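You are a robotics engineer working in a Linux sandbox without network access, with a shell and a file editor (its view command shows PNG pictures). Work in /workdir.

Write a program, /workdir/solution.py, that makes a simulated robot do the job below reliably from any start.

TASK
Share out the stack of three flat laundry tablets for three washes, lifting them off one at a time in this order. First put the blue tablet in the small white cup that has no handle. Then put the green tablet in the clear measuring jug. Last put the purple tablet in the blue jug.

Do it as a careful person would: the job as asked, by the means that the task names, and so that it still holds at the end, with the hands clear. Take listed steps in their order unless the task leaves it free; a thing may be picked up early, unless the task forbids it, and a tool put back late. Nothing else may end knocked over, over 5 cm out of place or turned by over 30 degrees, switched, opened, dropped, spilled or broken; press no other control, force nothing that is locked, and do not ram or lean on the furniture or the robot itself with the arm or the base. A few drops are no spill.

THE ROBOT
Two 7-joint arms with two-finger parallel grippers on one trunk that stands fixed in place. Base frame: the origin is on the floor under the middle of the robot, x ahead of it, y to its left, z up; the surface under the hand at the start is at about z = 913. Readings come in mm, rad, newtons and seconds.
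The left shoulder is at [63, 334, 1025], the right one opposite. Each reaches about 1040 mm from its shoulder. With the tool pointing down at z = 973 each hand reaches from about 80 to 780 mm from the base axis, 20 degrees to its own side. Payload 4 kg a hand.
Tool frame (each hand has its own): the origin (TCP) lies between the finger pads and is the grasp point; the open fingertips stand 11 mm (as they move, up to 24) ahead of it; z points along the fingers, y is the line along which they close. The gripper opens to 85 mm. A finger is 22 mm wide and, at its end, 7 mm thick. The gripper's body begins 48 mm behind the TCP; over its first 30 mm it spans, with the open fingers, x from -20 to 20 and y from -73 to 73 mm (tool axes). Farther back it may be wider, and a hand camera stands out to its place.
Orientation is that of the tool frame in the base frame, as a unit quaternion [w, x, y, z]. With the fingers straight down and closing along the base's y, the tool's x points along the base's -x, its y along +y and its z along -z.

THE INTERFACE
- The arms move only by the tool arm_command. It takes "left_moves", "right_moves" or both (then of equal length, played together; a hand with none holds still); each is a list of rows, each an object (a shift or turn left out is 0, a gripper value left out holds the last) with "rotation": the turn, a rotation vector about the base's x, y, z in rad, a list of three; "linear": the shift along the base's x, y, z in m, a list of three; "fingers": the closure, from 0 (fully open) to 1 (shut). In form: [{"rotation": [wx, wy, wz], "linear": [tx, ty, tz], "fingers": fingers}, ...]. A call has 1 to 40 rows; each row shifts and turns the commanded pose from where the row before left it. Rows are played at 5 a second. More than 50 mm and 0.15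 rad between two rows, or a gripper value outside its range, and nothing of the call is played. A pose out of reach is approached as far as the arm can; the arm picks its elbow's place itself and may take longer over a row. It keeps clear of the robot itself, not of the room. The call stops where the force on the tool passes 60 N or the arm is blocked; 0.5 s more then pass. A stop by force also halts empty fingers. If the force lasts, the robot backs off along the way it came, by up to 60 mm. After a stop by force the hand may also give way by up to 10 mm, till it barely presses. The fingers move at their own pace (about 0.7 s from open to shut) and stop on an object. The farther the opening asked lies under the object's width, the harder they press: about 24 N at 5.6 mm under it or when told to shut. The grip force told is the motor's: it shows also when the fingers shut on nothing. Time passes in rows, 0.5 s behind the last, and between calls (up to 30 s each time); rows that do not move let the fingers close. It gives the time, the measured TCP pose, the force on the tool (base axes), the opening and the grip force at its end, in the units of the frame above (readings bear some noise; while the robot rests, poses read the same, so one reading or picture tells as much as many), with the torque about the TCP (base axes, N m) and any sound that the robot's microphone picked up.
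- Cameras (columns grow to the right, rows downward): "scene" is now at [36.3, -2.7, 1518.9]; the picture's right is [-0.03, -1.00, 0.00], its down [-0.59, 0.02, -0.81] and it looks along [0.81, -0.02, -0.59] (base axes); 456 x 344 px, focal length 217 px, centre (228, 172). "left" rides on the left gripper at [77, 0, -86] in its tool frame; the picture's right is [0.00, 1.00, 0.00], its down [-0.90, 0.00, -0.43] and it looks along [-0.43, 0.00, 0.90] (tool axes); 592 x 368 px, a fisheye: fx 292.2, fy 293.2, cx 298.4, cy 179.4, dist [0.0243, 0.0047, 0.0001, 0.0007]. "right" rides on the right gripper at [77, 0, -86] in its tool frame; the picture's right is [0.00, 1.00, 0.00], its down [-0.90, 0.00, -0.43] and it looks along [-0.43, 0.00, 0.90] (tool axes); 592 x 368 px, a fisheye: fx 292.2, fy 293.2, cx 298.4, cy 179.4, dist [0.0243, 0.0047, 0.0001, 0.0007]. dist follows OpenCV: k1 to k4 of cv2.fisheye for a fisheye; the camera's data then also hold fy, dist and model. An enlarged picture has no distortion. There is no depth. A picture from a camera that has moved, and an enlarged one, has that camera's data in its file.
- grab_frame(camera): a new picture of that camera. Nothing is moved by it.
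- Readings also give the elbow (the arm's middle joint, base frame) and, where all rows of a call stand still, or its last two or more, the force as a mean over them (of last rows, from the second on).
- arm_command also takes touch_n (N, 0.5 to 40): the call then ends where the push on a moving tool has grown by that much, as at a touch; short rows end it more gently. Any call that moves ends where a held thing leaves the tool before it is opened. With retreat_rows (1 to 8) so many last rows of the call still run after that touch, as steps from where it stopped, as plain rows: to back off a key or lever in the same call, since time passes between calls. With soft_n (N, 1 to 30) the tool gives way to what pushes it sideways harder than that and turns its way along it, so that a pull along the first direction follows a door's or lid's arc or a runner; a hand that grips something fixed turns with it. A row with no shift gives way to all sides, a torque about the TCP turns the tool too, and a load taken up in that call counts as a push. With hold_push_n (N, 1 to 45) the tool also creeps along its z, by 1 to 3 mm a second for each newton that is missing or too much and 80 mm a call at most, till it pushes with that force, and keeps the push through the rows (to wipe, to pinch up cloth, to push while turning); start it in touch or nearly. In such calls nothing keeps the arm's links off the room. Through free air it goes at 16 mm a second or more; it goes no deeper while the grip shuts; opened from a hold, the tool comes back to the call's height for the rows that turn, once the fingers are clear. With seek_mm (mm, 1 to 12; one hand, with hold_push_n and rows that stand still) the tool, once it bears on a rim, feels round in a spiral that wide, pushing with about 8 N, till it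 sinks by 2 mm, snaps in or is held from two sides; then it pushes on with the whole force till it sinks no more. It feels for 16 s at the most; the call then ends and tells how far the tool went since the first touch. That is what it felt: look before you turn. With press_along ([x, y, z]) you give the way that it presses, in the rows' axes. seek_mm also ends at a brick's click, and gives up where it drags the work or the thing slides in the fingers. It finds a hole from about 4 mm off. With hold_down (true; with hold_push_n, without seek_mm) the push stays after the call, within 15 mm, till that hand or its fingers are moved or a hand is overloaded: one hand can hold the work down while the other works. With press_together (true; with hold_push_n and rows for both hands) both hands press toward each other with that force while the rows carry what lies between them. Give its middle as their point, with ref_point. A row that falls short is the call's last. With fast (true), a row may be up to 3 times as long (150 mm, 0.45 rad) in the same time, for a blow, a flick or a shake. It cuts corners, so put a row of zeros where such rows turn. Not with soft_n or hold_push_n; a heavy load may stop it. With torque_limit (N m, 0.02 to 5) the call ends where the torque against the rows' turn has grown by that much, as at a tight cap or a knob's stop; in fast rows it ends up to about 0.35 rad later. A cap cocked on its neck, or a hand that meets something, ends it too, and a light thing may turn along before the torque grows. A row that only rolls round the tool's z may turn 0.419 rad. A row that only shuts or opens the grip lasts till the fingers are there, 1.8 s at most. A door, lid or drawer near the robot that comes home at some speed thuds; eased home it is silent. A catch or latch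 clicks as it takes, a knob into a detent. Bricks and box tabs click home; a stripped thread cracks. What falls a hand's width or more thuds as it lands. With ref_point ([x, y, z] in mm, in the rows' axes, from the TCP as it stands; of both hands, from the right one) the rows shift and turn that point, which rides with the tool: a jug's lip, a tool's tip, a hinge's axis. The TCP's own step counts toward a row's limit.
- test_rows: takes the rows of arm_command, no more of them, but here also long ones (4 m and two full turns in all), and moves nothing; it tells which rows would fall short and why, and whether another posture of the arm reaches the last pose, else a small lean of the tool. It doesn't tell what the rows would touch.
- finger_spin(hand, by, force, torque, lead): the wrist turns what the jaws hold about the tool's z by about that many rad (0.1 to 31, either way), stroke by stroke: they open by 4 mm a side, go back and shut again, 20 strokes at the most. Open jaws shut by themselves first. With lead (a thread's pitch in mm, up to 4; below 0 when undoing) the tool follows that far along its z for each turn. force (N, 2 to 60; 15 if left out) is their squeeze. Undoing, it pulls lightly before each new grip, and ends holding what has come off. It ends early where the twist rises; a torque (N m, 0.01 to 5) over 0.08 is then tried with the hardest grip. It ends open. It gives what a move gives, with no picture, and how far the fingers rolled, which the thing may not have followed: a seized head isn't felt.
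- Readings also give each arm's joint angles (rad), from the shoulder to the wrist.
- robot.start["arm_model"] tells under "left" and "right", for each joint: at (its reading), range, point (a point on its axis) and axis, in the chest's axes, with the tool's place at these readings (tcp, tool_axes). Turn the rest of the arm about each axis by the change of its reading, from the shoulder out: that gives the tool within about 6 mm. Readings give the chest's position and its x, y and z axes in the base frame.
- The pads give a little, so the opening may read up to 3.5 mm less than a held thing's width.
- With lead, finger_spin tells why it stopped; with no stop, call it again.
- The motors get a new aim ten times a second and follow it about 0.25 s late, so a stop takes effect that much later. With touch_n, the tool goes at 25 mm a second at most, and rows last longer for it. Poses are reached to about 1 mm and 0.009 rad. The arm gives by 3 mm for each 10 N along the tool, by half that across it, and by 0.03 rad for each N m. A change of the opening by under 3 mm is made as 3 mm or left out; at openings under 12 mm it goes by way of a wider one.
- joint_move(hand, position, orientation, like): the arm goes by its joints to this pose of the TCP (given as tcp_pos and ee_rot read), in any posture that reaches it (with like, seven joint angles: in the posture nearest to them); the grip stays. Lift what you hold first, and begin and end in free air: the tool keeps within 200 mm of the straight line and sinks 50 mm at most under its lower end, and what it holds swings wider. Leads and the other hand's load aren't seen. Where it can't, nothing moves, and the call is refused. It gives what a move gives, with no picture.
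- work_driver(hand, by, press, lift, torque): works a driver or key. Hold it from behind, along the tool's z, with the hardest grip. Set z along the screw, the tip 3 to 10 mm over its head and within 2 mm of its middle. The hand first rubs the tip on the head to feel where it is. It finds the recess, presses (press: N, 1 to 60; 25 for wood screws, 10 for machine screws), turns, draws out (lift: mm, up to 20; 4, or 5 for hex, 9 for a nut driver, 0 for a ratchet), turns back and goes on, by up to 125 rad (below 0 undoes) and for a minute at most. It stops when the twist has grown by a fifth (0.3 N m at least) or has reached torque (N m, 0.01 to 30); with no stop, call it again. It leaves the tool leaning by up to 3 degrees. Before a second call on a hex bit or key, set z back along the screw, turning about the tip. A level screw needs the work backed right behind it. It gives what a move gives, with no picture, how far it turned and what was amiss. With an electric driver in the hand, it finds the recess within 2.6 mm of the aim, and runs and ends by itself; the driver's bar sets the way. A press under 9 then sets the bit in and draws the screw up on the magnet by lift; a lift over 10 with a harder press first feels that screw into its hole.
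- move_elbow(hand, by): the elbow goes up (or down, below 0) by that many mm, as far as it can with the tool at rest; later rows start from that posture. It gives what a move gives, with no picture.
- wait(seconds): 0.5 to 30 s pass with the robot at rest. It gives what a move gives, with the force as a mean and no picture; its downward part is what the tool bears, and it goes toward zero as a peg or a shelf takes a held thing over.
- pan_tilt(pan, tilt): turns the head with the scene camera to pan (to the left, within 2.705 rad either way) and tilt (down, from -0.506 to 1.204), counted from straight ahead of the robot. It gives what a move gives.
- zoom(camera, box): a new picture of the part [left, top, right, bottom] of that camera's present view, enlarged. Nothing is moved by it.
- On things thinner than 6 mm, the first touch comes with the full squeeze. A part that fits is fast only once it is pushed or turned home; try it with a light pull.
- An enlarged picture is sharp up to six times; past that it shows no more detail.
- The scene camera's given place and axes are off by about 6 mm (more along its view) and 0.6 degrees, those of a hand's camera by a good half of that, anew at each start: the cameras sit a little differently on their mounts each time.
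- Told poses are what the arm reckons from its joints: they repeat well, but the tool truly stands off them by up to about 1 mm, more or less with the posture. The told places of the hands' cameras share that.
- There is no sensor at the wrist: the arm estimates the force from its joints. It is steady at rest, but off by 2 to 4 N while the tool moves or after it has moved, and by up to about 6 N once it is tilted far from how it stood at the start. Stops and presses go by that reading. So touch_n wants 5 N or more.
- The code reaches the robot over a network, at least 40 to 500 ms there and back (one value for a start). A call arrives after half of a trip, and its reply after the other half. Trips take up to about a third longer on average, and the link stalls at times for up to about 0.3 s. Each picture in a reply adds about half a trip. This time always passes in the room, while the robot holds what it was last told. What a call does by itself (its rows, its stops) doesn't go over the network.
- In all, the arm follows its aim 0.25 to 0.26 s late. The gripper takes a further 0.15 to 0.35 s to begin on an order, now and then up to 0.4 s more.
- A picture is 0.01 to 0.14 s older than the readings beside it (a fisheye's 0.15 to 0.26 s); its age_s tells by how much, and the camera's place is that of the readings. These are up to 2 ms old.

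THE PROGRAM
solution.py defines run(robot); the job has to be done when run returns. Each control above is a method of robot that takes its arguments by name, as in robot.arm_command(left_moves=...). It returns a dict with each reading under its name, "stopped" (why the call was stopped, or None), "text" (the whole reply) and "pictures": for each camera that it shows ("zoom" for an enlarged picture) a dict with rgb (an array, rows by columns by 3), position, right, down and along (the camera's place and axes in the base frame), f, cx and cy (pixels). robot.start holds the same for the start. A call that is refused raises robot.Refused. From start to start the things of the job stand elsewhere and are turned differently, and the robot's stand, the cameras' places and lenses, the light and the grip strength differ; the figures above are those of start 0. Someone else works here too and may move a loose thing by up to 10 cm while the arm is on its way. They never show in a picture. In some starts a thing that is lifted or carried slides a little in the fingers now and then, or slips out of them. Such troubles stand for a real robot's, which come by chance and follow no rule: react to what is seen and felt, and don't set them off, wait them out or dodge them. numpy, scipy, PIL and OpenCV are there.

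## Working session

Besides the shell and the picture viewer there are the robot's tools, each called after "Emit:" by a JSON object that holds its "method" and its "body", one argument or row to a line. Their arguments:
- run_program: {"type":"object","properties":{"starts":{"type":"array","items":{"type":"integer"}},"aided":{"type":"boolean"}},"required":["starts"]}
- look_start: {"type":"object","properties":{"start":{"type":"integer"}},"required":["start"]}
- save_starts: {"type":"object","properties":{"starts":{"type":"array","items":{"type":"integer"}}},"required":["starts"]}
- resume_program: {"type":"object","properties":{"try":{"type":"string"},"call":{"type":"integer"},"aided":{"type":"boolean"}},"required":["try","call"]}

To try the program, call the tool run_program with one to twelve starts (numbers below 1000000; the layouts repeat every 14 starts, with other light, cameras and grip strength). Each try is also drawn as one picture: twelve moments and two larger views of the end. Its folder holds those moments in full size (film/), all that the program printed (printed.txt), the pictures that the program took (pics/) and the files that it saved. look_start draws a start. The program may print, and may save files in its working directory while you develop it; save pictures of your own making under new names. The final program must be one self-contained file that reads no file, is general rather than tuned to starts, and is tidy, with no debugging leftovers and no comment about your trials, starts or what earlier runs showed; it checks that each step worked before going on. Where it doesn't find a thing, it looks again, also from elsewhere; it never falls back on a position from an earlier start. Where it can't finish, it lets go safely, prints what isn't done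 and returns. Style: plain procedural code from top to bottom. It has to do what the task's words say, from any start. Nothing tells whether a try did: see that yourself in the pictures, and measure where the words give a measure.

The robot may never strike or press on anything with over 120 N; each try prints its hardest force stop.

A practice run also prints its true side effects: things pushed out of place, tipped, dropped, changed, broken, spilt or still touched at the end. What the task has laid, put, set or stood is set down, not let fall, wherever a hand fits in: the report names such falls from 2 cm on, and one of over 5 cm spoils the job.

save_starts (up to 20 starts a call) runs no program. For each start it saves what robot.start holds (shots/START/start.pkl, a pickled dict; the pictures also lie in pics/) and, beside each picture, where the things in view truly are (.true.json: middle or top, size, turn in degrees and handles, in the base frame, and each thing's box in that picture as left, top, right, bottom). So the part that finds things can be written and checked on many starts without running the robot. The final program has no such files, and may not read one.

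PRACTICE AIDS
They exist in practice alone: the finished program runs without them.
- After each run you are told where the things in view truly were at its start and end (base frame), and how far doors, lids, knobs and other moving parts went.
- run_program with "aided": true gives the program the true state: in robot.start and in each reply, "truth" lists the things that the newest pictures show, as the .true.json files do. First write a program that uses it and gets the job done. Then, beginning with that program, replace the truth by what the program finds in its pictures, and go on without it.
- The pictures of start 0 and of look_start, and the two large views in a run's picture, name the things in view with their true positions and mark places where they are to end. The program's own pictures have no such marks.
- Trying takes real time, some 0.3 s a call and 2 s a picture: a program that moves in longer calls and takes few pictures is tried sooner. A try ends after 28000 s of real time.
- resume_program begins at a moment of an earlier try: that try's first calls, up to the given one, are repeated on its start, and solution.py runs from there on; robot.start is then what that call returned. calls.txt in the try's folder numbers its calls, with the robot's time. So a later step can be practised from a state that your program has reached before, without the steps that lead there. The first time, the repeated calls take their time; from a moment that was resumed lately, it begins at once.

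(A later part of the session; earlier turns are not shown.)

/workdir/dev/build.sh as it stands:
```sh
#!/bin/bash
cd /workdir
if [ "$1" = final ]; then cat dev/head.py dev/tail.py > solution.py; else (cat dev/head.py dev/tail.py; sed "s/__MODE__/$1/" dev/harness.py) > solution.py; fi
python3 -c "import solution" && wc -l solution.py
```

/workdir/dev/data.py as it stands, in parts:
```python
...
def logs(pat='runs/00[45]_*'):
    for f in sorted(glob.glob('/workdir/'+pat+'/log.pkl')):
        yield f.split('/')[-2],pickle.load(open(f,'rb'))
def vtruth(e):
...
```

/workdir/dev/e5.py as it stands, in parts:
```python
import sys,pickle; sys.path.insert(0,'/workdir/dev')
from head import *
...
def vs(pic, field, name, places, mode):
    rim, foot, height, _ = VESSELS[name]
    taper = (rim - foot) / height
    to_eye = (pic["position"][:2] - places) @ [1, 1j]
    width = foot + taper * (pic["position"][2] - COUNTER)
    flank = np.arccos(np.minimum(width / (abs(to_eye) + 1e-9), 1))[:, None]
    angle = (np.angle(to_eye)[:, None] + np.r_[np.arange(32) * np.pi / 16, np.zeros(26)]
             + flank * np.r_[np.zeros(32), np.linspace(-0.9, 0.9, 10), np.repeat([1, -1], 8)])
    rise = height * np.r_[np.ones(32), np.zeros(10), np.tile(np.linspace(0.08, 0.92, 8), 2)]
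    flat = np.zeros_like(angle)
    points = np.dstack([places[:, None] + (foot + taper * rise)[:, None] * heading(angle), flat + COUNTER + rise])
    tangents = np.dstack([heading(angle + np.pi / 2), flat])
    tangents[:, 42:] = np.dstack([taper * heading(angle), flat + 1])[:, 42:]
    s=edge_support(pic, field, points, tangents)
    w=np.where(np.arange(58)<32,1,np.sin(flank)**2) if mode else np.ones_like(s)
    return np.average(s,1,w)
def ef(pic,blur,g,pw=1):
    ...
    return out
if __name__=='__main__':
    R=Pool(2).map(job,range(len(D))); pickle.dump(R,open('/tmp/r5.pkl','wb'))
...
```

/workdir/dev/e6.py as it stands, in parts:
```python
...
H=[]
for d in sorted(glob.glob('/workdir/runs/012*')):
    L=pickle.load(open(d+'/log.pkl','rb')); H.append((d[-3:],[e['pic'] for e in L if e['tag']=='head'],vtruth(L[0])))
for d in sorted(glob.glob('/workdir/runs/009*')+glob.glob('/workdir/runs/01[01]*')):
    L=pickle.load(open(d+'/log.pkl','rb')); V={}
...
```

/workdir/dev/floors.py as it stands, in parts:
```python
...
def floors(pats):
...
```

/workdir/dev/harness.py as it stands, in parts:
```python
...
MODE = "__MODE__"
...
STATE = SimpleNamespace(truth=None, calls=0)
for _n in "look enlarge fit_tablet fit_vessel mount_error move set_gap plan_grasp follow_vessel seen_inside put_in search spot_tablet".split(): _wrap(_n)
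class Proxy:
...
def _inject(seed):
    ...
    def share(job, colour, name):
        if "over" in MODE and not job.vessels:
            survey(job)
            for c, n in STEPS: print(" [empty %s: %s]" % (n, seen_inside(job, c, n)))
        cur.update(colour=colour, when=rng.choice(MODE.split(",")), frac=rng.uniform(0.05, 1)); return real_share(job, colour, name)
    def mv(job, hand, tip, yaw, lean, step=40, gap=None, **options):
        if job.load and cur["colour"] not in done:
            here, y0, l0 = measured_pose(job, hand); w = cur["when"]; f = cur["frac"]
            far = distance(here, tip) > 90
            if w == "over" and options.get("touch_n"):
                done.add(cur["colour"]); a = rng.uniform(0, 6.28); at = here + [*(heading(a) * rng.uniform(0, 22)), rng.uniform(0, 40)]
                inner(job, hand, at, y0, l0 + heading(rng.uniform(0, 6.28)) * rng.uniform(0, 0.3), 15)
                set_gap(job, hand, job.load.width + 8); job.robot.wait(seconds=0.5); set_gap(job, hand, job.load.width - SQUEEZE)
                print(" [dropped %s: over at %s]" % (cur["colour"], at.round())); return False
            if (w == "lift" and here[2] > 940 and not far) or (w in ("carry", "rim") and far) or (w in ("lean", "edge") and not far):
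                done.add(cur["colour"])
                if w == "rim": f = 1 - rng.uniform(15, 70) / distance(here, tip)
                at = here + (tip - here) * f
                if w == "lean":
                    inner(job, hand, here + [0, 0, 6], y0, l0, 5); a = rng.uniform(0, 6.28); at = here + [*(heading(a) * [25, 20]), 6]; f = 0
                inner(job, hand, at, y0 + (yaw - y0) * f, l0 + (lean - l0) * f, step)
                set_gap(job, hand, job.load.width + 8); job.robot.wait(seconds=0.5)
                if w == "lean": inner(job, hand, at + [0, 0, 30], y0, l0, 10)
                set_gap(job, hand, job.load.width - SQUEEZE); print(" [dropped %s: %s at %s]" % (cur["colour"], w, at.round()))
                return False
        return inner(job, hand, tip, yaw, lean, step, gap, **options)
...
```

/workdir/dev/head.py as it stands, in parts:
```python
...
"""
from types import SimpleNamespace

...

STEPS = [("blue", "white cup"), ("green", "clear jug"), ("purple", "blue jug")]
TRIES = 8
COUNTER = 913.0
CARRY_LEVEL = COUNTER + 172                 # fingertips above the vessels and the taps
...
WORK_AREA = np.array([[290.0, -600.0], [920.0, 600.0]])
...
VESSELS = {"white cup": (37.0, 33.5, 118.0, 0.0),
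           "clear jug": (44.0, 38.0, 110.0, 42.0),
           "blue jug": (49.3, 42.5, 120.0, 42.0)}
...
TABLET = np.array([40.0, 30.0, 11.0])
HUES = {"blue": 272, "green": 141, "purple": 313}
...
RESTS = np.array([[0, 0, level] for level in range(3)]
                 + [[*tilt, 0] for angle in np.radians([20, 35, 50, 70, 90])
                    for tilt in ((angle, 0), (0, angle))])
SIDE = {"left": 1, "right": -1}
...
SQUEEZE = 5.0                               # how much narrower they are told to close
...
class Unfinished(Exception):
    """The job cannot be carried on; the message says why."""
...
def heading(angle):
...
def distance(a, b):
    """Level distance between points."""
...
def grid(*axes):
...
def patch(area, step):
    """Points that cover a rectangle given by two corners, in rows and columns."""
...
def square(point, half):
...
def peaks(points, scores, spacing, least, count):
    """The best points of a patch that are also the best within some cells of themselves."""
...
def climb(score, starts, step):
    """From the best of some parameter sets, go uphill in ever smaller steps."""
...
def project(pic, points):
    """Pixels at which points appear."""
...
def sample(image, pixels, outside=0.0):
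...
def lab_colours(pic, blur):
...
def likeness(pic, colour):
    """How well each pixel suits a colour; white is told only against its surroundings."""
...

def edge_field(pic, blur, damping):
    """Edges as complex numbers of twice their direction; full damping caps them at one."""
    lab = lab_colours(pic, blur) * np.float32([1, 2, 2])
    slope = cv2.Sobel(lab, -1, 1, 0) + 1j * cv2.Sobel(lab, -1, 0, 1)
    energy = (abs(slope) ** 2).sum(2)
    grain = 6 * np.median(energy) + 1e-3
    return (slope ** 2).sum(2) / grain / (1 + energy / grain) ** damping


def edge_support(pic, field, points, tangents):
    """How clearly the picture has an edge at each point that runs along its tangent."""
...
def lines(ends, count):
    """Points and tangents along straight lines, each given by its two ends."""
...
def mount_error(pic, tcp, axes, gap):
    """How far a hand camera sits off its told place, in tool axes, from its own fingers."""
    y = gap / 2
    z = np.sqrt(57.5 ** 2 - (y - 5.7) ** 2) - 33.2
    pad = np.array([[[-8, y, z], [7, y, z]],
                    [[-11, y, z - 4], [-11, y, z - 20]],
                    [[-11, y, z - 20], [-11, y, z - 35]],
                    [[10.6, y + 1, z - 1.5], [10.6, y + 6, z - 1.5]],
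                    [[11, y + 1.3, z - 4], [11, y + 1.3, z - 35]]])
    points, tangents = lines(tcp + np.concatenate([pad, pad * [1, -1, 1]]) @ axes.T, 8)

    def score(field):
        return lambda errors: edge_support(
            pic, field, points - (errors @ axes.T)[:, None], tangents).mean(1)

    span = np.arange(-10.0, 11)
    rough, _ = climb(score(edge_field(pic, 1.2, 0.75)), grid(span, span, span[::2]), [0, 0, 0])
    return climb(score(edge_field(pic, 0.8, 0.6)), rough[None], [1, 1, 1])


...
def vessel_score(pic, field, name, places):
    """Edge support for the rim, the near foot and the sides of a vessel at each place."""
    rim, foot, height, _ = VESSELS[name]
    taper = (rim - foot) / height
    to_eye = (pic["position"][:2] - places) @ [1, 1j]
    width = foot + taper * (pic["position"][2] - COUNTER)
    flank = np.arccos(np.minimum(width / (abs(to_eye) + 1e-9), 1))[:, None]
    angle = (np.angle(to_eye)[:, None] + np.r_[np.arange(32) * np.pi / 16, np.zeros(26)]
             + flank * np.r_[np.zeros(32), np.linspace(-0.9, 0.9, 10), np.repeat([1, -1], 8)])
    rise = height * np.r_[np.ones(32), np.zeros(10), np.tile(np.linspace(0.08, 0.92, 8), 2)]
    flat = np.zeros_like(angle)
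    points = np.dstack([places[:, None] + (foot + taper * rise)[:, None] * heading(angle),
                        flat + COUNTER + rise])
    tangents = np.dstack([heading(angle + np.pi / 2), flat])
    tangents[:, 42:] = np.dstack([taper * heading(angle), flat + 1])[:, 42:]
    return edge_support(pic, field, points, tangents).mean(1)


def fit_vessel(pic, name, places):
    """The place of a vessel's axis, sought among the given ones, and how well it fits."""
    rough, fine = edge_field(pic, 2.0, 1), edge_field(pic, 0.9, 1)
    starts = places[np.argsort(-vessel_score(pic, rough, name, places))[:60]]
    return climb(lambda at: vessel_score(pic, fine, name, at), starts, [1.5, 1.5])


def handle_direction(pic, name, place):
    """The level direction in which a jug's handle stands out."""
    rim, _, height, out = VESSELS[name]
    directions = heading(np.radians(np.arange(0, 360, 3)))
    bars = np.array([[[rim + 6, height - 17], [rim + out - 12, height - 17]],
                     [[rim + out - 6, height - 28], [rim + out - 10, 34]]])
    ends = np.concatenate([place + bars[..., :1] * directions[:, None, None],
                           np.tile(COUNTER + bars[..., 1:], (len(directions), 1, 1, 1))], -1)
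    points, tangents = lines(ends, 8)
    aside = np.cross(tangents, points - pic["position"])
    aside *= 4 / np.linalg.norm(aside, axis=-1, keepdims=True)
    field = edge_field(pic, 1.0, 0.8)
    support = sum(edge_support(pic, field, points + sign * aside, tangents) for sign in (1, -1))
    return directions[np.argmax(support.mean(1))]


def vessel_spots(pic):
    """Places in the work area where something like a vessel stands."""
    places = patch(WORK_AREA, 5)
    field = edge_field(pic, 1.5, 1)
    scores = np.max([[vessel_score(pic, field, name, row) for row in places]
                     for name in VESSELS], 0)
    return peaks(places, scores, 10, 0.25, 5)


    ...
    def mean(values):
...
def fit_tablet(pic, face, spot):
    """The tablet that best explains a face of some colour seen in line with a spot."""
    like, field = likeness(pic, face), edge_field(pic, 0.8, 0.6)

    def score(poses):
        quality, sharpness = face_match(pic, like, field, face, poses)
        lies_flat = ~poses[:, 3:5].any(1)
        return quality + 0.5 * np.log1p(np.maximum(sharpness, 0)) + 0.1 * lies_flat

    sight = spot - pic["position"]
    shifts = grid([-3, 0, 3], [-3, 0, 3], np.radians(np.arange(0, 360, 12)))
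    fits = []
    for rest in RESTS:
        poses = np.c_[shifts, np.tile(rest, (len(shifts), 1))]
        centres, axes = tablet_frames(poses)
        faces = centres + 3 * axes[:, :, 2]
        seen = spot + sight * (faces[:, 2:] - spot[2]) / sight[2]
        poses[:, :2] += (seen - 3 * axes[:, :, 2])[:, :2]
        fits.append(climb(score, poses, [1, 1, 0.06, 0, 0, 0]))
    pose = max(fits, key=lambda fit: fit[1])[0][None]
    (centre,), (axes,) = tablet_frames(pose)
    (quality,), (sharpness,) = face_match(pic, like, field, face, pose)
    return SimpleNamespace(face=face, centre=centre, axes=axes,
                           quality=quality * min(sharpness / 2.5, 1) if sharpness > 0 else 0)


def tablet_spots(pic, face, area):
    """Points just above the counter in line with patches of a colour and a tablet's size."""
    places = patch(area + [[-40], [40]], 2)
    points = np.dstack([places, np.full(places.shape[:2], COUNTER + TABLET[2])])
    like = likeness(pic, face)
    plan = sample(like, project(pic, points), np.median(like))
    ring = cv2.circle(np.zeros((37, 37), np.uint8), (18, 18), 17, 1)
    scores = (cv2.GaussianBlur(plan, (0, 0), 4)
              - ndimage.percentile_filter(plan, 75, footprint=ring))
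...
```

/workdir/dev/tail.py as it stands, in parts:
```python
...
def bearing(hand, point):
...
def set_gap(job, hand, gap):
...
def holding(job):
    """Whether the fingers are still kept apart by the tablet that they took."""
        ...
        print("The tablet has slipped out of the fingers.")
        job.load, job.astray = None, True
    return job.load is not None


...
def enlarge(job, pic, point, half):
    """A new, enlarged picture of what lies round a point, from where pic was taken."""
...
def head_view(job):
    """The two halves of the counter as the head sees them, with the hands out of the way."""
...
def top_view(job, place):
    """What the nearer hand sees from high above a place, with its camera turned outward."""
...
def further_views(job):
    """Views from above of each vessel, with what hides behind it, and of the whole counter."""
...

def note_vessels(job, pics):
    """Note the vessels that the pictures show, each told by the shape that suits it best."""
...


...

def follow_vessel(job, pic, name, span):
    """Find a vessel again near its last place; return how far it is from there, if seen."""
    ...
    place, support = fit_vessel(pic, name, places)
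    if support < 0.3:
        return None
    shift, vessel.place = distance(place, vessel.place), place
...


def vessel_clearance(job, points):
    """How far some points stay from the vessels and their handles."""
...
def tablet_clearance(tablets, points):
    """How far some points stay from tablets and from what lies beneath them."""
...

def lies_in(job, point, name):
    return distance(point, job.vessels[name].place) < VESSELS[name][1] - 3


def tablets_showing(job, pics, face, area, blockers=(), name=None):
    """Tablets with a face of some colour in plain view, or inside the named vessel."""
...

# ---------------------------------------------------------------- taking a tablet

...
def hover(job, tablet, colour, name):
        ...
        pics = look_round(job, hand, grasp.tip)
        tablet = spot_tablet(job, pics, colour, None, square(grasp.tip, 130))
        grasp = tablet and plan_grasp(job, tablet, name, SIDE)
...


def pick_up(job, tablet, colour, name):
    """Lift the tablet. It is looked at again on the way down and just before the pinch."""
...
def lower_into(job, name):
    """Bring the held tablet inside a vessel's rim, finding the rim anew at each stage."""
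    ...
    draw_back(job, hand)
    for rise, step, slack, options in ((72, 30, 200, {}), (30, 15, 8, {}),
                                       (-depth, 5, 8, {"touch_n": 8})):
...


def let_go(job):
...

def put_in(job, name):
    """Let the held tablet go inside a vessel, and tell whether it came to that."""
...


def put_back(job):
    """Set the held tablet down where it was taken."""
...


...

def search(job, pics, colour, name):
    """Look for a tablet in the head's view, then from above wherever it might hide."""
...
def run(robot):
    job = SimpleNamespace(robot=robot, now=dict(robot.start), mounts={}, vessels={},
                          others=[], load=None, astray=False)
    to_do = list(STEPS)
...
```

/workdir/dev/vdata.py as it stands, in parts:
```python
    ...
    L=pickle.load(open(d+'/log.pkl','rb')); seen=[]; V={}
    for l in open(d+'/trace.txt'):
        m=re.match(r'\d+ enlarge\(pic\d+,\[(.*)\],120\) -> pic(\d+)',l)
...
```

```bash
cd /workdir && cat > dev/e7.py <<'E'
import sys,pickle,glob,re; sys.path.insert(0,'/workdir/dev')
from e5 import vs,ef
from head import *
from data import vtruth
from multiprocessing import Pool
H=[]
for d in sorted(glob.glob('/workdir/runs/009*')+glob.glob('/workdir/runs/01[01]*')):
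    if d[-3:] in ('325','322'): continue
    L=pickle.load(open(d+'/log.pkl','rb'))
    for l in open(d+'/trace.txt'):
        m=re.match(r'\d+ follow_vessel\(pic(\d+),(.*),(\d+)\) ->',l)
        if m:
            e=L[int(m.group(1))]; V=vtruth(e) if e['truth'] else {}
            if m.group(2) in V: H.append((d[-3:],e['pic'],m.group(2),int(m.group(3)),V,e['vessels']))
CFG=[(0.9,6,0),(0.9,6,1),(0.9,1.5,1)]
def job(i):
    run,pic,name,span,V,est=H[i]; out=[]; true=V[name][0]
    places=patch(square(est[name]['place'],span),2.5).reshape(-1,2)
    for o in est:
        if o!=name: places=places[distance(places,est[o]['place'])>60]
    for b,g,m in CFG:
        rough=ef(pic,2.0,g); fine=ef(pic,b,g); r=vs(pic,rough,name,places,m); o=np.argsort(-r)
        p,s=climb(lambda at: vs(pic,fine,name,at,m),places[o[:60]],[1.5,1.5])
        far=places[o][distance(places[o],true)>50]; f=0
        if len(far):
            q,f=climb(lambda at: vs(pic,fine,name,at,m),far[:60],[1.5,1.5])
            if distance(q,true)<40: f=0
        out.append((round(float(distance(p,true)),1),round(float(s),2),round(float(f),2),run,name[:2],int(pic['position'][2]),int(distance(pic['position'],true))))
    return out
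if __name__=='__main__':
    R=Pool(2).map(job,range(len(H))); print(len(H))
    for k,c in enumerate(CFG):
        for span in (120,25):
            X=[r[k] for r,h in zip(R,H) if h[3]==span]
            print(c,span,len(X),'err',np.mean([x[0] for x in X]).round(2),sorted(X)[::-1][:3],'\n   low',sorted(X,key=lambda x:x[1])[:4],'\n   false',sorted(X,key=lambda x:-x[2])[:3],'margin',sorted(round(x[1]-x[2],2) for x in X)[:4])
E
time python3 dev/e7.py
```

```text
176
(0.9, 6, 0) 120 80 err 1.8 [(5.8, 0.53, 0.22, '320', 'cl', 1122, 129), (5.5, 0.62, 0.22, '320', 'cl', 1162, 143), (5.4, 0.79, 0.34, '320', 'bl', 1195, 110)] 
   low [(1.2, 0.36, 0.27, '313', 'cl', 1136, 106), (1.6, 0.36, 0.26, '313', 'cl', 1084, 91), (1.0, 0.39, 0.21, '313', 'cl', 1178, 116), (2.0, 0.44, 0.33, '300', 'cl', 1143, 103)] 
   false [(0.4, 0.56, 0.42, '314', 'cl', 1097, 91), (1.4, 0.52, 0.41, '300', 'cl', 1186, 113), (0.8, 0.71, 0.39, '314', 'bl', 1102, 89)] margin [0.09, 0.1, 0.11, 0.11]
(0.9, 6, 0) 25 96 err 3.48 [(81.6, 0.13, 0.13, '315', 'wh', 1189, 182), (17.8, 0.45, 0.0, '315', 'wh', 1362, 18), (6.0, 0.46, 0.0, '311', 'wh', 1365, 13)] 
   low [(81.6, 0.13, 0.13, '315', 'wh', 1189, 182), (3.2, 0.25, 0.0, '313', 'cl', 1359, 21), (3.9, 0.32, 0.17, '310', 'wh', 1356, 44), (0.4, 0.33, 0.0, '314', 'cl', 1357, 35)] 
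   false [(3.9, 0.32, 0.17, '310', 'wh', 1356, 44), (1.0, 0.49, 0.17, '321', 'wh', 1361, 6), (81.6, 0.13, 0.13, '315', 'wh', 1189, 182)] margin [0.0, 0.15, 0.25, 0.32]
(0.9, 6, 1) 120 80 err 1.8 [(5.8, 0.52, 0.22, '320', 'cl', 1122, 129), (5.5, 0.61, 0.22, '320', 'cl', 1162, 143), (5.4, 0.79, 0.33, '320', 'bl', 1195, 110)] 
   low [(1.3, 0.35, 0.26, '313', 'cl', 1136, 106), (1.5, 0.36, 0.27, '313', 'cl', 1084, 91), (1.0, 0.38, 0.21, '313', 'cl', 1178, 116), (2.0, 0.43, 0.32, '300', 'cl', 1143, 103)] 
   false [(0.3, 0.54, 0.42, '314', 'cl', 1097, 91), (1.3, 0.72, 0.38, '312', 'wh', 1195, 126), (0.8, 0.69, 0.38, '314', 'bl', 1102, 89)] margin [0.09, 0.09, 0.11, 0.11]
(0.9, 6, 1) 25 96 err 3.19 [(81.6, 0.14, 0.14, '315', 'wh', 1189, 182), (5.8, 0.86, 0.0, '311', 'wh', 1365, 13), (4.5, 0.83, 0.0, '315', 'wh', 1363, 29)] 
   low [(81.6, 0.14, 0.14, '315', 'wh', 1189, 182), (3.9, 0.37, 0.0, '310', 'cl', 1167, 257), (2.4, 0.47, 0.0, '313', 'cl', 1359, 21), (2.6, 0.48, 0.0, '313', 'wh', 1331, 283)] 
   false [(81.6, 0.14, 0.14, '315', 'wh', 1189, 182), (2.0, 0.77, 0.12, '310', 'wh', 1356, 44), (1.7, 0.77, 0.0, '310', 'wh', 1206, 134)] margin [0.0, 0.37, 0.47, 0.48]
(0.9, 1.5, 1) 120 80 err 1.9 [(6.3, 0.73, 0.29, '320', 'cl', 1162, 143), (6.0, 0.84, 0.35, '311', 'wh', 1171, 149), (6.0, 0.61, 0.3, '320', 'cl', 1122, 129)] 
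   low [(1.6, 0.5, 0.3, '313', 'cl', 1084, 91), (0.7, 0.51, 0.34, '313', 'cl', 1136, 106), (0.5, 0.55, 0.4, '300', 'cl', 1143, 103), (0.8, 0.56, 0.34, '315', 'cl', 1081, 101)] 
   false [(0.3, 0.65, 0.49, '314', 'cl', 1097, 91), (2.6, 0.74, 0.45, '314', 'bl', 1102, 89), (3.5, 0.58, 0.44, '323', 'cl', 1131, 102)] margin [0.14, 0.15, 0.16, 0.17]
(0.9, 1.5, 1) 25 96 err 3.33 [(81.5, 0.17, 0.17, '315', 'wh', 1189, 182), (4.7, 0.91, 0.0, '311', 'wh', 1365, 13), (4.6, 0.65, 0.0, '320', 'wh', 1356, 94)] 
   low [(81.5, 0.17, 0.17, '315', 'wh', 1189, 182), (4.0, 0.48, 0.0, '310', 'cl', 1167, 257), (4.6, 0.55, 0.0, '313', 'wh', 1331, 283), (4.6, 0.65, 0.0, '320', 'wh', 1356, 94)] 
   false [(3.0, 0.81, 0.17, '310', 'wh', 1356, 44), (81.5, 0.17, 0.17, '315', 'wh', 1189, 182), (1.7, 0.85, 0.0, '310', 'wh', 1206, 134)] margin [0.0, 0.48, 0.55, 0.64]
real	0m37.480s
user	1m7.081s
sys	0m1.312s
```

```bash
cd /workdir && cat > dev/e8.py <<'E'
import sys,pickle,glob,re; sys.path.insert(0,'/workdir/dev')
from head import *
from floors import floors
from data import vtruth
def ef(pic,blur,g,pw=1):
    lab = lab_colours(pic, blur) * np.float32([1, 2, 2])
    slope = cv2.Sobel(lab, -1, 1, 0) + 1j * cv2.Sobel(lab, -1, 0, 1)
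    energy = (abs(slope) ** 2).sum(2)
    grain = g * np.median(energy) + 1e-3
    return (slope ** 2).sum(2) / (grain + energy)
COL={'white cup':'blue','clear jug':'green','blue jug':'purple'}
F=[]
for f in floors(sys.argv[1:] or ['011*']):
    if f['run'] in('325',) or (f['run']=='322' and f['name']=='clear jug'): continue
    F.append((f['run'],f['name'],f['e']['pic'],f['place'],[t['tilt'] for t in f['T']]))
for d in sorted(glob.glob('/workdir/runs/012*')):
    for e in pickle.load(open(d+'/log.pkl','rb')):
        if e['tag'].startswith('floor'): F.append((d[-3:],e['tag'][6:],e['pic'],e['spot'],[]))
def outline(pic,floor,name,blur,g):
    field=ef(pic,blur,g)
    ends=np.array([[[-15,s*14.6,0],[15,s*14.6,0]] for s in(1,-1)]+[[[s*19.6,-10,0],[s*19.6,10,0]] for s in(1,-1)])
    P,T=lines(ends,8)
    def score(poses):
        R=Rotation.from_euler('z',poses[:,2:]).as_matrix().transpose(0,2,1)
        c=floor+poses*[1,1,0]
        s=edge_support(pic,field,c[:,None]+P@R,T@R).reshape(-1,4,8).mean(2)
        return s.mean(1)/2+s.min(1)/2
    r=VESSELS[name][1]-14; span=np.arange(-r,r+1,1.0)
    poses=grid(span,span,np.radians(np.arange(0,180,5))); poses=poses[np.hypot(poses[:,0],poses[:,1])<r]
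    return climb(score,poses,[.5,.5,.04])
if __name__=='__main__':
  for run,name,pic,place,T in F:
    floor=np.append(place,COUNTER+11); pts=floor+grid(*[np.arange(-40,41)]*2,[0]); pts=pts[distance(pts,floor)<VESSELS[name][1]-3]
    area=(sample(likeness(pic,COL[name]),project(pic,pts))>0.5).sum()
    if T or area>5: print(run,name,T,area,end='; ')
  print()
  for blur,g in ((1.5,1.5),(2.5,1.5),(2.5,6),(3.5,1.5)):
    S=[(round(float(outline(pic,np.append(place,COUNTER+13),name,blur,g)[1]),2),run,name[:2],T) for run,name,pic,place,T in F]
    print(blur,g,'full',sorted(s for s in S if s[3]),'\n  empty',sorted((s[:3] for s in S if not s[3]),reverse=True)[:6])
E
time python3 dev/e8.py
```

```text
320 white cup [1] 813; 320 clear jug [90] 167; 320 blue jug [180] 0; 321 white cup [180] 0; 322 white cup [0] 817; 322 blue jug [180] 0; 323 white cup [0] 434; 323 clear jug [180] 0; 324 white cup [180] 0; 
1.5 1.5 full [(0.41, '320', 'wh', [1]), (0.42, '322', 'wh', [0]), (0.45, '320', 'cl', [90]), (0.62, '324', 'wh', [180]), (0.67, '323', 'wh', [0]), (0.75, '321', 'wh', [180]), (0.96, '323', 'cl', [180]), (0.98, '320', 'bl', [180]), (0.98, '322', 'bl', [180])] 
  empty [(0.49, '330', 'bl'), (0.41, '332', 'cl'), (0.41, '324', 'bl'), (0.4, '335', 'bl'), (0.39, '336', 'bl'), (0.38, '323', 'bl')]
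2.5 1.5 full [(0.5, '320', 'wh', [1]), (0.53, '320', 'cl', [90]), (0.57, '322', 'wh', [0]), (0.67, '324', 'wh', [180]), (0.72, '323', 'wh', [0]), (0.78, '321', 'wh', [180]), (0.93, '323', 'cl', [180]), (0.99, '320', 'bl', [180]), (0.99, '322', 'bl', [180])] 
  empty [(0.48, '322', 'bl'), (0.44, '332', 'cl'), (0.43, '335', 'bl'), (0.4, '330', 'bl'), (0.4, '321', 'bl'), (0.39, '336', 'bl')]
2.5 6 full [(0.3, '320', 'wh', [1]), (0.34, '322', 'wh', [0]), (0.4, '320', 'cl', [90]), (0.44, '324', 'wh', [180]), (0.46, '323', 'wh', [0]), (0.64, '321', 'wh', [180]), (0.88, '323', 'cl', [180]), (0.97, '320', 'bl', [180]), (0.97, '322', 'bl', [180])] 
  empty [(0.36, '335', 'bl'), (0.34, '332', 'cl'), (0.34, '324', 'bl'), (0.33, '322', 'bl'), (0.32, '337', 'bl'), (0.32, '330', 'bl')]
3.5 1.5 full [(0.54, '320', 'cl', [90]), (0.58, '320', 'wh', [1]), (0.62, '324', 'wh', [180]), (0.69, '322', 'wh', [0]), (0.7, '323', 'wh', [0]), (0.81, '321', 'wh', [180]), (0.86, '323', 'cl', [180]), (0.98, '320', 'bl', [180]), (0.98, '322', 'bl', [180])] 
  empty [(0.47, '322', 'bl'), (0.45, '332', 'cl'), (0.4, '335', 'bl'), (0.38, '321', 'wh'), (0.36, '341', 'cl'), (0.35, '324', 'bl')]
real	1m19.233s
user	1m8.616s
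sys	0m8.613s
```

```bash
cd /workdir && python3 - <<'E'
h=open('dev/head.py').read()
h=h.replace('''def edge_field(pic, blur, damping):
    """Edges as complex numbers of twice their direction; full damping caps them at one."""
    lab = lab_colours(pic, blur) * np.float32([1, 2, 2])
    slope = cv2.Sobel(lab, -1, 1, 0) + 1j * cv2.Sobel(lab, -1, 0, 1)
    energy = (abs(slope) ** 2).sum(2)
    grain = 6 * np.median(energy) + 1e-3
''','''def edge_field(pic, blur, damping=1.0, floor=1.5):
    """Edges as complex numbers of twice their direction, measured against the picture's grain.

    Full damping caps them at one, so that a faint edge counts nearly like a strong one.
    """
    lab = lab_colours(pic, blur) * np.float32([1, 2, 2])
    slope = cv2.Sobel(lab, -1, 1, 0) + 1j * cv2.Sobel(lab, -1, 0, 1)
    energy = (abs(slope) ** 2).sum(2)
    grain = floor * np.median(energy) + 1e-3
''')
h=h.replace("edge_field(pic, 1.2, 0.75)","edge_field(pic, 1.2, 0.75, 6)").replace("edge_field(pic, 0.8, 0.6)","edge_field(pic, 0.8, 0.6, 6)").replace("edge_field(pic, 1.0, 0.8)","edge_field(pic, 1.0, 0.8, 6)")
h=h.replace("edge_field(pic, 2.0, 1), edge_field(pic, 0.9, 1)","edge_field(pic, 2.0), edge_field(pic, 0.9)").replace("edge_field(pic, 1.5, 1)","edge_field(pic, 1.5)")
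h=h.replace("peaks(places, scores, 10, 0.25, 5)","peaks(places, scores, 10, 0.3, 5)")
h=h.replace('''    return edge_support(pic, field, points, tangents).mean(1)


def fit_vessel''','''    # Seen from right above, a vessel shows nothing but its rim.
    weights = np.where(rise == height, 1, np.sin(flank) ** 2)
    return np.average(edge_support(pic, field, points, tangents), 1, weights)


def fit_vessel''')
h=h.replace('''    for rest in RESTS:
''','''    for rest in RESTS[:3] if face == "white" else RESTS:
''')
h=h.replace('''def tablet_spots(pic''','''def outline_support(pic, middle, radius):
    """How clearly all four edges of a flat tablet show, at best, within a circle."""
    field = edge_field(pic, 2.5)
    sides = np.array([[[-0.75, 1, 0], [0.75, 1, 0]], [[1, -0.65, 0], [1, 0.65, 0]]])
    points, tangents = lines(np.r_[sides, -sides] * (TABLET / 2 - 0.4), 8)

    def score(poses):
        to_base = Rotation.from_euler("z", -poses[:, 2:]).as_matrix()
        centres = middle + poses[:, None] * [1, 1, 0]
        support = edge_support(pic, field, centres + points @ to_base, tangents @ to_base)
        by_side = support.reshape(-1, 4, 8).mean(2)
        return (by_side.mean(1) + by_side.min(1)) / 2

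    span = np.arange(-radius, radius, 1.2)
    poses = grid(span, span, np.radians(np.arange(0, 180, 5)))
    return climb(score, poses[distance(poses, [0, 0]) < radius - 14], [0.6, 0.6, 0.04])[1]


def tablet_spots(pic''')
open('dev/head.py','w').write(h)
E
cat > dev/e9.py <<'E'
import sys,pickle,glob,re; sys.path.insert(0,'/workdir/dev')
from head import *
from multiprocessing import Pool
J=[]
for d in sorted(glob.glob('/workdir/runs/01[01]*')):
    L=pickle.load(open(d+'/log.pkl','rb')); seen=[]
    for i,e in enumerate(L):
        for face,spot,f in e.get('fits',[]):
            key=np.r_[spot[:2],e['pic']['position']]
            if face=='white' and not any(abs(key-k).max()<15 for k in seen): seen.append(key); J.append((d[-3:],i,e['pic'],spot,f['quality']))
def job(i):
    run,k,pic,spot,q=J[i]; t=fit_tablet(pic,'white',spot)
    return round(float(t.quality),2),round(float(q),2),run,k,t.centre.round().tolist()
if __name__=='__main__':
    R=Pool(2).map(job,range(len(J))); print(len(R))
    for r in sorted(R)[::-1][:12]: print(r)
    from e8 import F
    S=[(round(float(outline_support(pic,np.append(place,COUNTER+13),VESSELS[name][1])),2),run,name[:2],T) for run,name,pic,place,T in F]
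    print('full',sorted(s for s in S if s[3]),'\n  empty',sorted((s[:3] for s in S if not s[3]),reverse=True)[:6])
E
time python3 dev/e9.py
```

```text
376
(0.52, 0.53, '325', 51, [375.0, -240.0, 940.0])
(0.5, 0.5, '322', 303, [784.0, -194.0, 918.0])
(0.49, 0.49, '311', 37, [836.0, 391.0, 940.0])
(0.47, 0.4, '322', 365, [346.0, 43.0, 918.0])
(0.43, 0.46, '324', 59, [724.0, -30.0, 918.0])
(0.4, 0.4, '321', 35, [823.0, 331.0, 940.0])
(0.39, 0.39, '320', 121, [634.0, 507.0, 930.0])
(0.38, 0.38, '324', 93, [768.0, 23.0, 930.0])
(0.38, 0.38, '323', 62, [809.0, 351.0, 918.0])
(0.37, 0.37, '320', 68, [517.0, -399.0, 918.0])
(0.36, 0.36, '320', 152, [451.0, -527.0, 918.0])
(0.36, 0.33, '325', 50, [495.0, -65.0, 940.0])
full [(0.51, '320', 'wh', [1]), (0.56, '320', 'cl', [90]), (0.59, '322', 'wh', [0]), (0.69, '324', 'wh', [180]), (0.73, '323', 'wh', [0]), (0.78, '321', 'wh', [180]), (0.93, '323', 'cl', [180]), (0.99, '320', 'bl', [180]), (0.99, '322', 'bl', [180])] 
  empty [(0.5, '322', 'bl'), (0.44, '335', 'bl'), (0.42, '332', 'cl'), (0.4, '321', 'wh'), (0.39, '336', 'bl'), (0.39, '323', 'bl')]
real	0m33.799s
user	0m45.995s
sys	0m2.611s
```

```bash
cd /workdir && python3 - <<'E'
s=open('dev/tail.py').read()
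def cut(a,b,new):
    global s
    i=s.index(a); j=s.index(b,i); s=s[:i]+new+s[j:]
s=s.replace("job.load, job.astray = None, True","job.load = None")
cut('def note_vessels','def follow_vessel','''def note_vessels(job, pics, least):
    """Note the vessels that the pictures show, each told by the shape that suits it best."""
    found, tried = {}, []
    for pic in pics:
        for spot in vessel_spots(pic):
            if len(found) == len(VESSELS) or any(distance(spot, old) < 30 for old in tried):
                continue
            tried.append(spot)
            close = enlarge(job, pic, np.append(spot, COUNTER + 60), 120)
            places = patch(square(spot, 25), 2.5).reshape(-1, 2)
            fits = {name: fit_vessel(close, name, places) for name in VESSELS}
            name = max(fits, key=lambda shape: fits[shape][1])
            place, support = fits[name]
            if support > (found[name].support if name in found else least):
                found[name] = SimpleNamespace(place=place, support=support,
                                              handle=handle_direction(close, name, place))
    job.vessels.update(found)
    return found.keys()


def survey(job):
    """Find the three vessels standing, and return the head's view of the counter."""
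    pics = head_view(job)
    missing = VESSELS.keys() - note_vessels(job, pics, 0.46)
    if not missing:
        return pics
    for view in further_views(job):
        # A hand sees its own fingers too, so its pictures have to fit better.
        missing -= note_vessels(job, view, 0.62)
        if not missing:
            return head_view(job)
    raise Unfinished("not found standing: " + ", ".join(sorted(missing)))


''')
s=s.replace("    if support < 0.3:\n","    if support < 0.38:\n")
cut('def lies_in','# ---------------------------------------------------------------- taking a tablet','''def tablets_showing(job, pics, face, area, blockers=()):
    """Tablets in plain view that show a face of some colour."""
    tried = []
    for pic in pics:
        for spot in tablet_spots(pic, face, area):
            sight = np.linspace(spot, pic["position"], 200)
            in_view = min(vessel_clearance(job, sight), tablet_clearance(blockers, sight)) > 0
            if in_view and all(distance(spot, old) > 15 for old in tried):
                tried.append(spot)
                yield fit_tablet(enlarge(job, pic, spot, 80), face, spot)


def spot_tablet(job, pics, colour, area):
    """The tablet of a colour or, failing that, one that has turned white side up."""
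    job.others = [tablet for other in HUES if other != colour
                  for tablet in tablets_showing(job, pics, other, area) if tablet.quality > 0.4]
    for face, blockers, least in ((colour, (), 0.5), ("white", job.others, 0.6)):
        for tablet in tablets_showing(job, pics, face, area, blockers):
            if tablet.quality > least:
                return tablet
    return None


def seen_inside(job, colour, name):
    """Whether the floor of a vessel, seen from above, shows the tablet's colour or outline."""
    (pic,) = top_view(job, job.vessels[name].place)
    middle, radius = np.append(job.vessels[name].place, COUNTER + 13), VESSELS[name][1]
    close = enlarge(job, pic, middle, 60)
    span = np.arange(-radius, radius)
    floor = middle + grid(span, span, [0])
    pixels = project(close, floor[distance(floor, middle) < radius - 3])
    coloured_area = np.sum(sample(likeness(close, colour), pixels) > 0.5)
    return coloured_area > 50 or outline_support(close, middle, radius) > 0.58


''')
s=s.replace("spot_tablet(job, pics, colour, None, square(grasp.tip, 130))","spot_tablet(job, pics, colour, square(grasp.tip, 130))")
s=s.replace("((72, 30, 200, {})","((72, 30, 35, {})")
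cut('def put_in','def put_back','')
cut('def search','def run','''def search(job, pics, colour):
    """Look for a tablet in the head's view, then from above wherever it might hide."""
    for view in chain([pics], further_views(job)):
        tablet = spot_tablet(job, view, colour, WORK_AREA)
        if tablet is not None:
            return tablet
    return None


def share_out(job, colour, name):
    """Get one tablet into its vessel, starting afresh whenever a step has not worked."""
    released = False
    for _ in range(TRIES):
        pics = survey(job)
        if not holding(job):
            tablet = search(job, pics, colour)
            if tablet is None:
                # A vessel can be too dark to see into. Then it must do that the tablet
                # was let go in it and lies nowhere else.
                if released or seen_inside(job, colour, name):
                    return
                raise Unfinished(f"the {colour} tablet is not to be found")
            pick_up(job, tablet, colour, name)
        if job.load:
            released = holding(job) and lower_into(job, name)
            if released:
                let_go(job)
            if not holding(job) and seen_inside(job, colour, name):
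                return
    raise Unfinished(f"the {colour} tablet could not be brought to the {name}")


''')
s=s.replace('''    job = SimpleNamespace(robot=robot, now=dict(robot.start), mounts={}, vessels={},
                          others=[], load=None, astray=False)''','''    job = SimpleNamespace(robot=robot, now=dict(robot.start), mounts={}, vessels={},
                          others=[], load=None)''')
open('dev/tail.py','w').write(s)
h=open('dev/head.py').read()
h=h.replace("from types import SimpleNamespace","from itertools import chain\nfrom types import SimpleNamespace")
open('dev/head.py','w').write(h)
h=open('dev/harness.py').read()
h=h.replace("seen_inside put_in search","seen_inside lower_into outline_support search")
h=h.replace('''        if "over" in MODE and not job.vessels:
            survey(job)
            for c, n in STEPS: print(" [empty %s: %s]" % (n, seen_inside(job, c, n)))
''','')
h=h.replace('''            if w == "over" and''','''            if w == "flip" and far:
                done.add(cur["colour"])
                for _ in range(200):
                    at = np.array([rng.uniform(430, 640), here[1] + rng.uniform(-230, 120), COUNTER + 60])
                    if vessel_clearance(job, at[None]) > 130 and distance(at, here) > 70: break
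                else: at = here + [-60, -70, 0]; at[2] = COUNTER + 60
                tilt = 0.75 * heading(bearing(hand, at)); y1 = bearing(hand, at) + 0.17 * SIDE[hand]
                inner(job, hand, np.append(at[:2], CARRY_LEVEL), y1, tilt, 30); at[2] = COUNTER + rng.uniform(95, 150); inner(job, hand, at, y1, tilt, 30)
                set_gap(job, hand, job.load.width + 8); job.robot.wait(seconds=0.5); set_gap(job, hand, job.load.width - SQUEEZE)
                print(" [dropped %s: flip at %s]" % (cur["colour"], at.round().astype(int))); return False
            if w == "over" and''')
open('dev/harness.py','w').write(h)
E
dev/build.sh flip
```

```text
879 solution.py
```

Emit:
{"method": "run_program", "body": {
  "starts": [350,351,352,353,354,355],
  "aided": true
}}

```text
start 350: the program ran to its end; ended at 154 s after 164 calls; force stops 0; side effects: none; picture: runs/013_start350/film.png
truly, at the start (base frame, mm): laundry tablet middle [530.0, 20.0, 940.0], turned 180.0 degrees; dosing cup middle [850.0, 248.0, 972.0], turned 180.0 degrees; laundry tablet middle [530.0, 20.0, 929.0], turned 180.0 degrees; measuring jug middle [771.0, 10.0, 968.0], turned -154.0 degrees; laundry tablet middle [530.0, 20.0, 918.0], turned 180.0 degrees; catch jug middle [789.0, -205.0, 973.0], turned -36.0 degrees
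truly, at the end (base frame, mm): laundry tablet middle [492.0, -189.0, 918.0], turned 114.0 degrees; dosing cup middle [850.0, 248.0, 972.0], turned 180.0 degrees; laundry tablet middle [530.0, 20.0, 929.0], turned 180.0 degrees; measuring jug middle [771.0, 10.0, 968.0], turned -154.0 degrees; laundry tablet middle [530.0, 20.0, 918.0], turned 180.0 degrees; catch jug middle [789.0, -205.0, 973.0], turned -36.0 degrees
truly, parts that move: cold tap handle turns from 0 (shut) to 180 (open) degrees: 0 at the start, 0 to 0 on the way, 0 at the end; detergent drawer slides from 0 (shut) to 150 (open) mm: 0 at the start, 0 to 0 on the way, 0 at the end; washer spin speed button slides from 0 (shut) to 3 (open) mm: -0 at the start, -0 to -0 on the way, -0 at the end; washer extra rinse button slides from 0 (shut) to 3 (open) mm: -0 at the start, -0 to -0 on the way, -0 at the end; washer start button slides from 0 (shut) to 3 (open) mm: -0 at the start, -0 to -0 on the way, -0 at the end; stain remover trigger turns from 0 (shut) to 24 (open) degrees: -0 at the start, -0 to -0 on the way, -0 at the end; hot tap handle turns from 0 (shut) to 180 (open) degrees: 0 at the start, 0 to 0 on the way, 0 at the end
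 [dropped blue: flip at [ 495 -129 1060]]
The tablet has slipped out of the fingers.
Stopped: the blue tablet could not be brought to the white cup
Not done: the blue tablet into the white cup.
Not done: the green tablet into the clear jug.
Not done: the purple tablet into the blue jug.

start 351: the program ran to its end; ended at 208 s after 206 calls; force stops 0; side effects: none; picture: runs/013_start351/film.png
truly, at the start (base frame, mm): laundry tablet middle [480.0, 20.0, 940.0], turned 180.0 degrees; dosing cup middle [576.0, 209.0, 972.0], turned -77.0 degrees; laundry tablet middle [480.0, 20.0, 929.0], turned 180.0 degrees; measuring jug middle [707.0, 79.0, 968.0], turned 90.0 degrees; laundry tablet middle [480.0, 20.0, 918.0], turned 180.0 degrees; catch jug middle [686.0, -308.0, 973.0], turned -65.0 degrees; cold tap handle middle [724.0, 290.0, 1038.0], turned to 0.0 degrees (shut 0.0, open 180.0)
truly, at the end (base frame, mm): laundry tablet middle [458.0, -256.0, 918.0], turned 83.0 degrees; dosing cup middle [576.0, 209.0, 972.0], turned -77.0 degrees; laundry tablet middle [480.0, 20.0, 929.0], turned 180.0 degrees; measuring jug middle [707.0, 79.0, 968.0], turned 90.0 degrees; laundry tablet middle [480.0, 20.0, 918.0], turned 180.0 degrees; catch jug middle [686.0, -308.0, 973.0], turned -65.0 degrees
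truly, parts that move: cold tap handle turns from 0 (shut) to 180 (open) degrees: 0 at the start, 0 to 0 on the way, 0 at the end; detergent drawer slides from 0 (shut) to 150 (open) mm: 0 at the start, 0 to 0 on the way, 0 at the end; washer extra rinse button slides from 0 (shut) to 3 (open) mm: -0 at the start, -0 to -0 on the way, -0 at the end; stain remover trigger turns from 0 (shut) to 24 (open) degrees: -0 at the start, -0 to -0 on the way, -0 at the end; hot tap handle turns from 0 (shut) to 180 (open) degrees: 0 at the start, 0 to 0 on the way, 0 at the end; washer programme dial turns from 0 (shut) to 300 (open) degrees: 0 at the start, 0 to 0 on the way, 0 at the end
 [dropped blue: flip at [ 492 -129 1044]]
The tablet has slipped out of the fingers.
The tablet has slipped out of the fingers.
Stopped: the blue tablet could not be brought to the white cup
Not done: the blue tablet into the white cup.
Not done: the green tablet into the clear jug.
Not done: the purple tablet into the blue jug.

start 352: the program ran to its end; ended at 353 s after 287 calls; force stops 0; side effects: none; picture: runs/013_start352/film.png
truly, at the start (base frame, mm): laundry tablet middle [480.0, 20.0, 940.0], turned 180.0 degrees; dosing cup middle [779.0, 35.0, 972.0], turned 80.0 degrees; laundry tablet middle [480.0, 20.0, 929.0], turned 180.0 degrees; measuring jug middle [552.0, 156.0, 968.0], turned 175.0 degrees; laundry tablet middle [480.0, 20.0, 918.0], turned 180.0 degrees; catch jug middle [568.0, -319.0, 973.0], turned 39.0 degrees; cold tap handle middle [724.0, 290.0, 1038.0], turned to 0.0 degrees (shut 0.0, open 180.0)
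truly, at the end (base frame, mm): dosing cup middle [777.0, 34.0, 972.0], turned 86.0 degrees; laundry tablet middle [514.0, -142.0, 918.0], turned -78.0 degrees; measuring jug middle [552.0, 156.0, 968.0], turned 175.0 degrees; laundry tablet middle [480.0, 20.0, 918.0], turned -179.0 degrees; catch jug middle [568.0, -319.0, 973.0], turned 39.0 degrees
truly, parts that move: cold tap handle turns from 0 (shut) to 180 (open) degrees: 0 at the start, 0 to 0 on the way, 0 at the end; detergent drawer slides from 0 (shut) to 150 (open) mm: 0 at the start, 0 to 0 on the way, 0 at the end; washer spin speed button slides from 0 (shut) to 3 (open) mm: -0 at the start, -0 to -0 on the way, -0 at the end; washer extra rinse button slides from 0 (shut) to 3 (open) mm: -0 at the start, -0 to -0 on the way, -0 at the end; stain remover trigger turns from 0 (shut) to 24 (open) degrees: -0 at the start, -0 to -0 on the way, -0 at the end; hot tap handle turns from 0 (shut) to 180 (open) degrees: 0 at the start, 0 to 0 on the way, 0 at the end; washer start button slides from 0 (shut) to 3 (open) mm: -0 at the start, -0 to -0 on the way, -0 at the end
The tablet has slipped out of the fingers.
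 [dropped blue: flip at [ 556 -110 1029]]
The tablet has slipped out of the fingers.
The blue tablet is in the white cup.
 [dropped green: flip at [ 509  -53 1025]]
The tablet has slipped out of the fingers.
Stopped: the green tablet could not be brought to the clear jug
Not done: the green tablet into the clear jug.
Not done: the purple tablet into the blue jug.

start 353: the program ran to its end; ended at 272 s after 207 calls; force stops 0; side effects: none; picture: runs/013_start353/film.png
truly, at the start (base frame, mm): laundry tablet middle [530.0, 70.0, 940.0], turned 180.0 degrees; dosing cup middle [835.0, 272.0, 972.0], turned -68.0 degrees; laundry tablet middle [530.0, 70.0, 929.0], turned 180.0 degrees; measuring jug middle [791.0, -121.0, 968.0], turned 129.0 degrees; laundry tablet middle [530.0, 70.0, 918.0], turned 180.0 degrees; catch jug middle [728.0, 101.0, 973.0], turned 110.0 degrees
truly, at the end (base frame, mm): 
truly, parts that move: cold tap handle turns from 0 (shut) to 180 (open) degrees: 0 at the start, 0 to 0 on the way, 0 at the end; detergent drawer slides from 0 (shut) to 150 (open) mm: 0 at the start, 0 to 0 on the way, 0 at the end; washer spin speed button slides from 0 (shut) to 3 (open) mm: -0 at the start, -0 to -0 on the way, -0 at the end; washer extra rinse button slides from 0 (shut) to 3 (open) mm: -0 at the start, -0 to -0 on the way, -0 at the end
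 [dropped blue: flip at [ 606  -26 1052]]
The tablet has slipped out of the fingers.
Stopped: the blue tablet could not be brought to the white cup
Not done: the blue tablet into the white cup.
Not done: the green tablet into the clear jug.
Not done: the purple tablet into the blue jug.

start 354: the program ran to its end; ended at 326 s after 299 calls; force stops 0; side effects: none; picture: runs/013_start354/film.png
truly, at the start (base frame, mm): laundry tablet middle [530.0, 20.0, 940.0], turned 180.0 degrees; dosing cup middle [658.0, 135.0, 972.0], turned 52.0 degrees; laundry tablet middle [530.0, 20.0, 929.0], turned 180.0 degrees; measuring jug middle [684.0, -33.0, 968.0], turned -152.0 degrees; laundry tablet middle [530.0, 20.0, 918.0], turned 180.0 degrees; catch jug middle [820.0, -209.0, 973.0], turned 164.0 degrees
truly, at the end (base frame, mm): 
truly, parts that move: cold tap handle turns from 0 (shut) to 180 (open) degrees: 0 at the start, 0 to 0 on the way, 0 at the end; detergent drawer slides from 0 (shut) to 150 (open) mm: 0 at the start, 0 to 0 on the way, 0 at the end; washer spin speed button slides from 0 (shut) to 3 (open) mm: -0 at the start, -0 to -0 on the way, -0 at the end; washer extra rinse button slides from 0 (shut) to 3 (open) mm: -0 at the start, -0 to -0 on the way, -0 at the end; stain remover trigger turns from 0 (shut) to 24 (open) degrees: -0 at the start, -0 to -0 on the way, -0 at the end; hot tap handle turns from 0 (shut) to 180 (open) degrees: 0 at the start, 0 to 0 on the way, 0 at the end; washer start button slides from 0 (shut) to 3 (open) mm: -0 at the start, -0 to -0 on the way, -0 at the end; washer programme dial turns from 0 (shut) to 300 (open) degrees: 0 at the start, 0 to 0 on the way, 0 at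 the end
 [dropped blue: flip at [ 447   88 1038]]
The tablet has slipped out of the fingers.
The blue tablet is in the white cup.
 [dropped green: flip at [ 570 -210 1048]]
The tablet has slipped out of the fingers.
The green tablet is in the clear jug.
 [dropped purple: flip at [ 462 -200 1009]]
The tablet has slipped out of the fingers.
Stopped: the purple tablet could not be brought to the blue jug
Not done: the purple tablet into the blue jug.

start 355: the program ran to its end; ended at 327 s after 267 calls; force stops 0; side effects: none; picture: runs/013_start355/film.png
truly, at the start (base frame, mm): laundry tablet middle [480.0, 70.0, 940.0], turned 180.0 degrees; dosing cup middle [642.0, 202.0, 972.0], turned 93.0 degrees; laundry tablet middle [480.0, 70.0, 929.0], turned 180.0 degrees; measuring jug middle [739.0, -90.0, 968.0], turned 45.0 degrees; laundry tablet middle [480.0, 70.0, 918.0], turned 180.0 degrees; catch jug middle [366.0, -248.0, 973.0], turned 81.0 degrees
truly, at the end (base frame, mm): laundry tablet middle [651.0, 200.0, 922.0], turned -150.0 degrees; dosing cup middle [646.0, 202.0, 972.0], turned 93.0 degrees; laundry tablet middle [726.0, -113.0, 922.0], turned 99.0 degrees; measuring jug middle [739.0, -90.0, 968.0], turned 45.0 degrees; laundry tablet middle [372.0, -263.0, 922.0], turned -77.0 degrees; catch jug middle [366.0, -248.0, 973.0], turned 81.0 degrees
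truly, parts that move: cold tap handle turns from 0 (shut) to 180 (open) degrees: 0 at the start, 0 to 0 on the way, 0 at the end; detergent drawer slides from 0 (shut) to 150 (open) mm: 0 at the start, 0 to 0 on the way, 0 at the end; washer spin speed button slides from 0 (shut) to 3 (open) mm: -0 at the start, -0 to -0 on the way, -0 at the end; washer extra rinse button slides from 0 (shut) to 3 (open) mm: -0 at the start, -0 to -0 on the way, -0 at the end; stain remover trigger turns from 0 (shut) to 24 (open) degrees: -0 at the start, -0 to -0 on the way, -0 at the end; hot tap handle turns from 0 (shut) to 180 (open) degrees: 0 at the start, 0 to 0 on the way, 0 at the end; washer start button slides from 0 (shut) to 3 (open) mm: -0 at the start, -0 to -0 on the way, -0 at the end; washer programme dial turns from 0 (shut) to 300 (open) degrees: 0 at the start, 0 to 0 on the way, 0 at the end
The tablet has slipped out of the fingers.
 [dropped blue: flip at [ 536  -67 1053]]
The tablet has slipped out of the fingers.
The blue tablet is in the white cup.
 [dropped green: flip at [ 552  -93 1041]]
The tablet has slipped out of the fingers.
The tablet has slipped out of the fingers.
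The green tablet is in the clear jug.
 [dropped purple: flip at [ 509  -14 1027]]
The tablet has slipped out of the fingers.
The purple tablet is in the blue jug.
```

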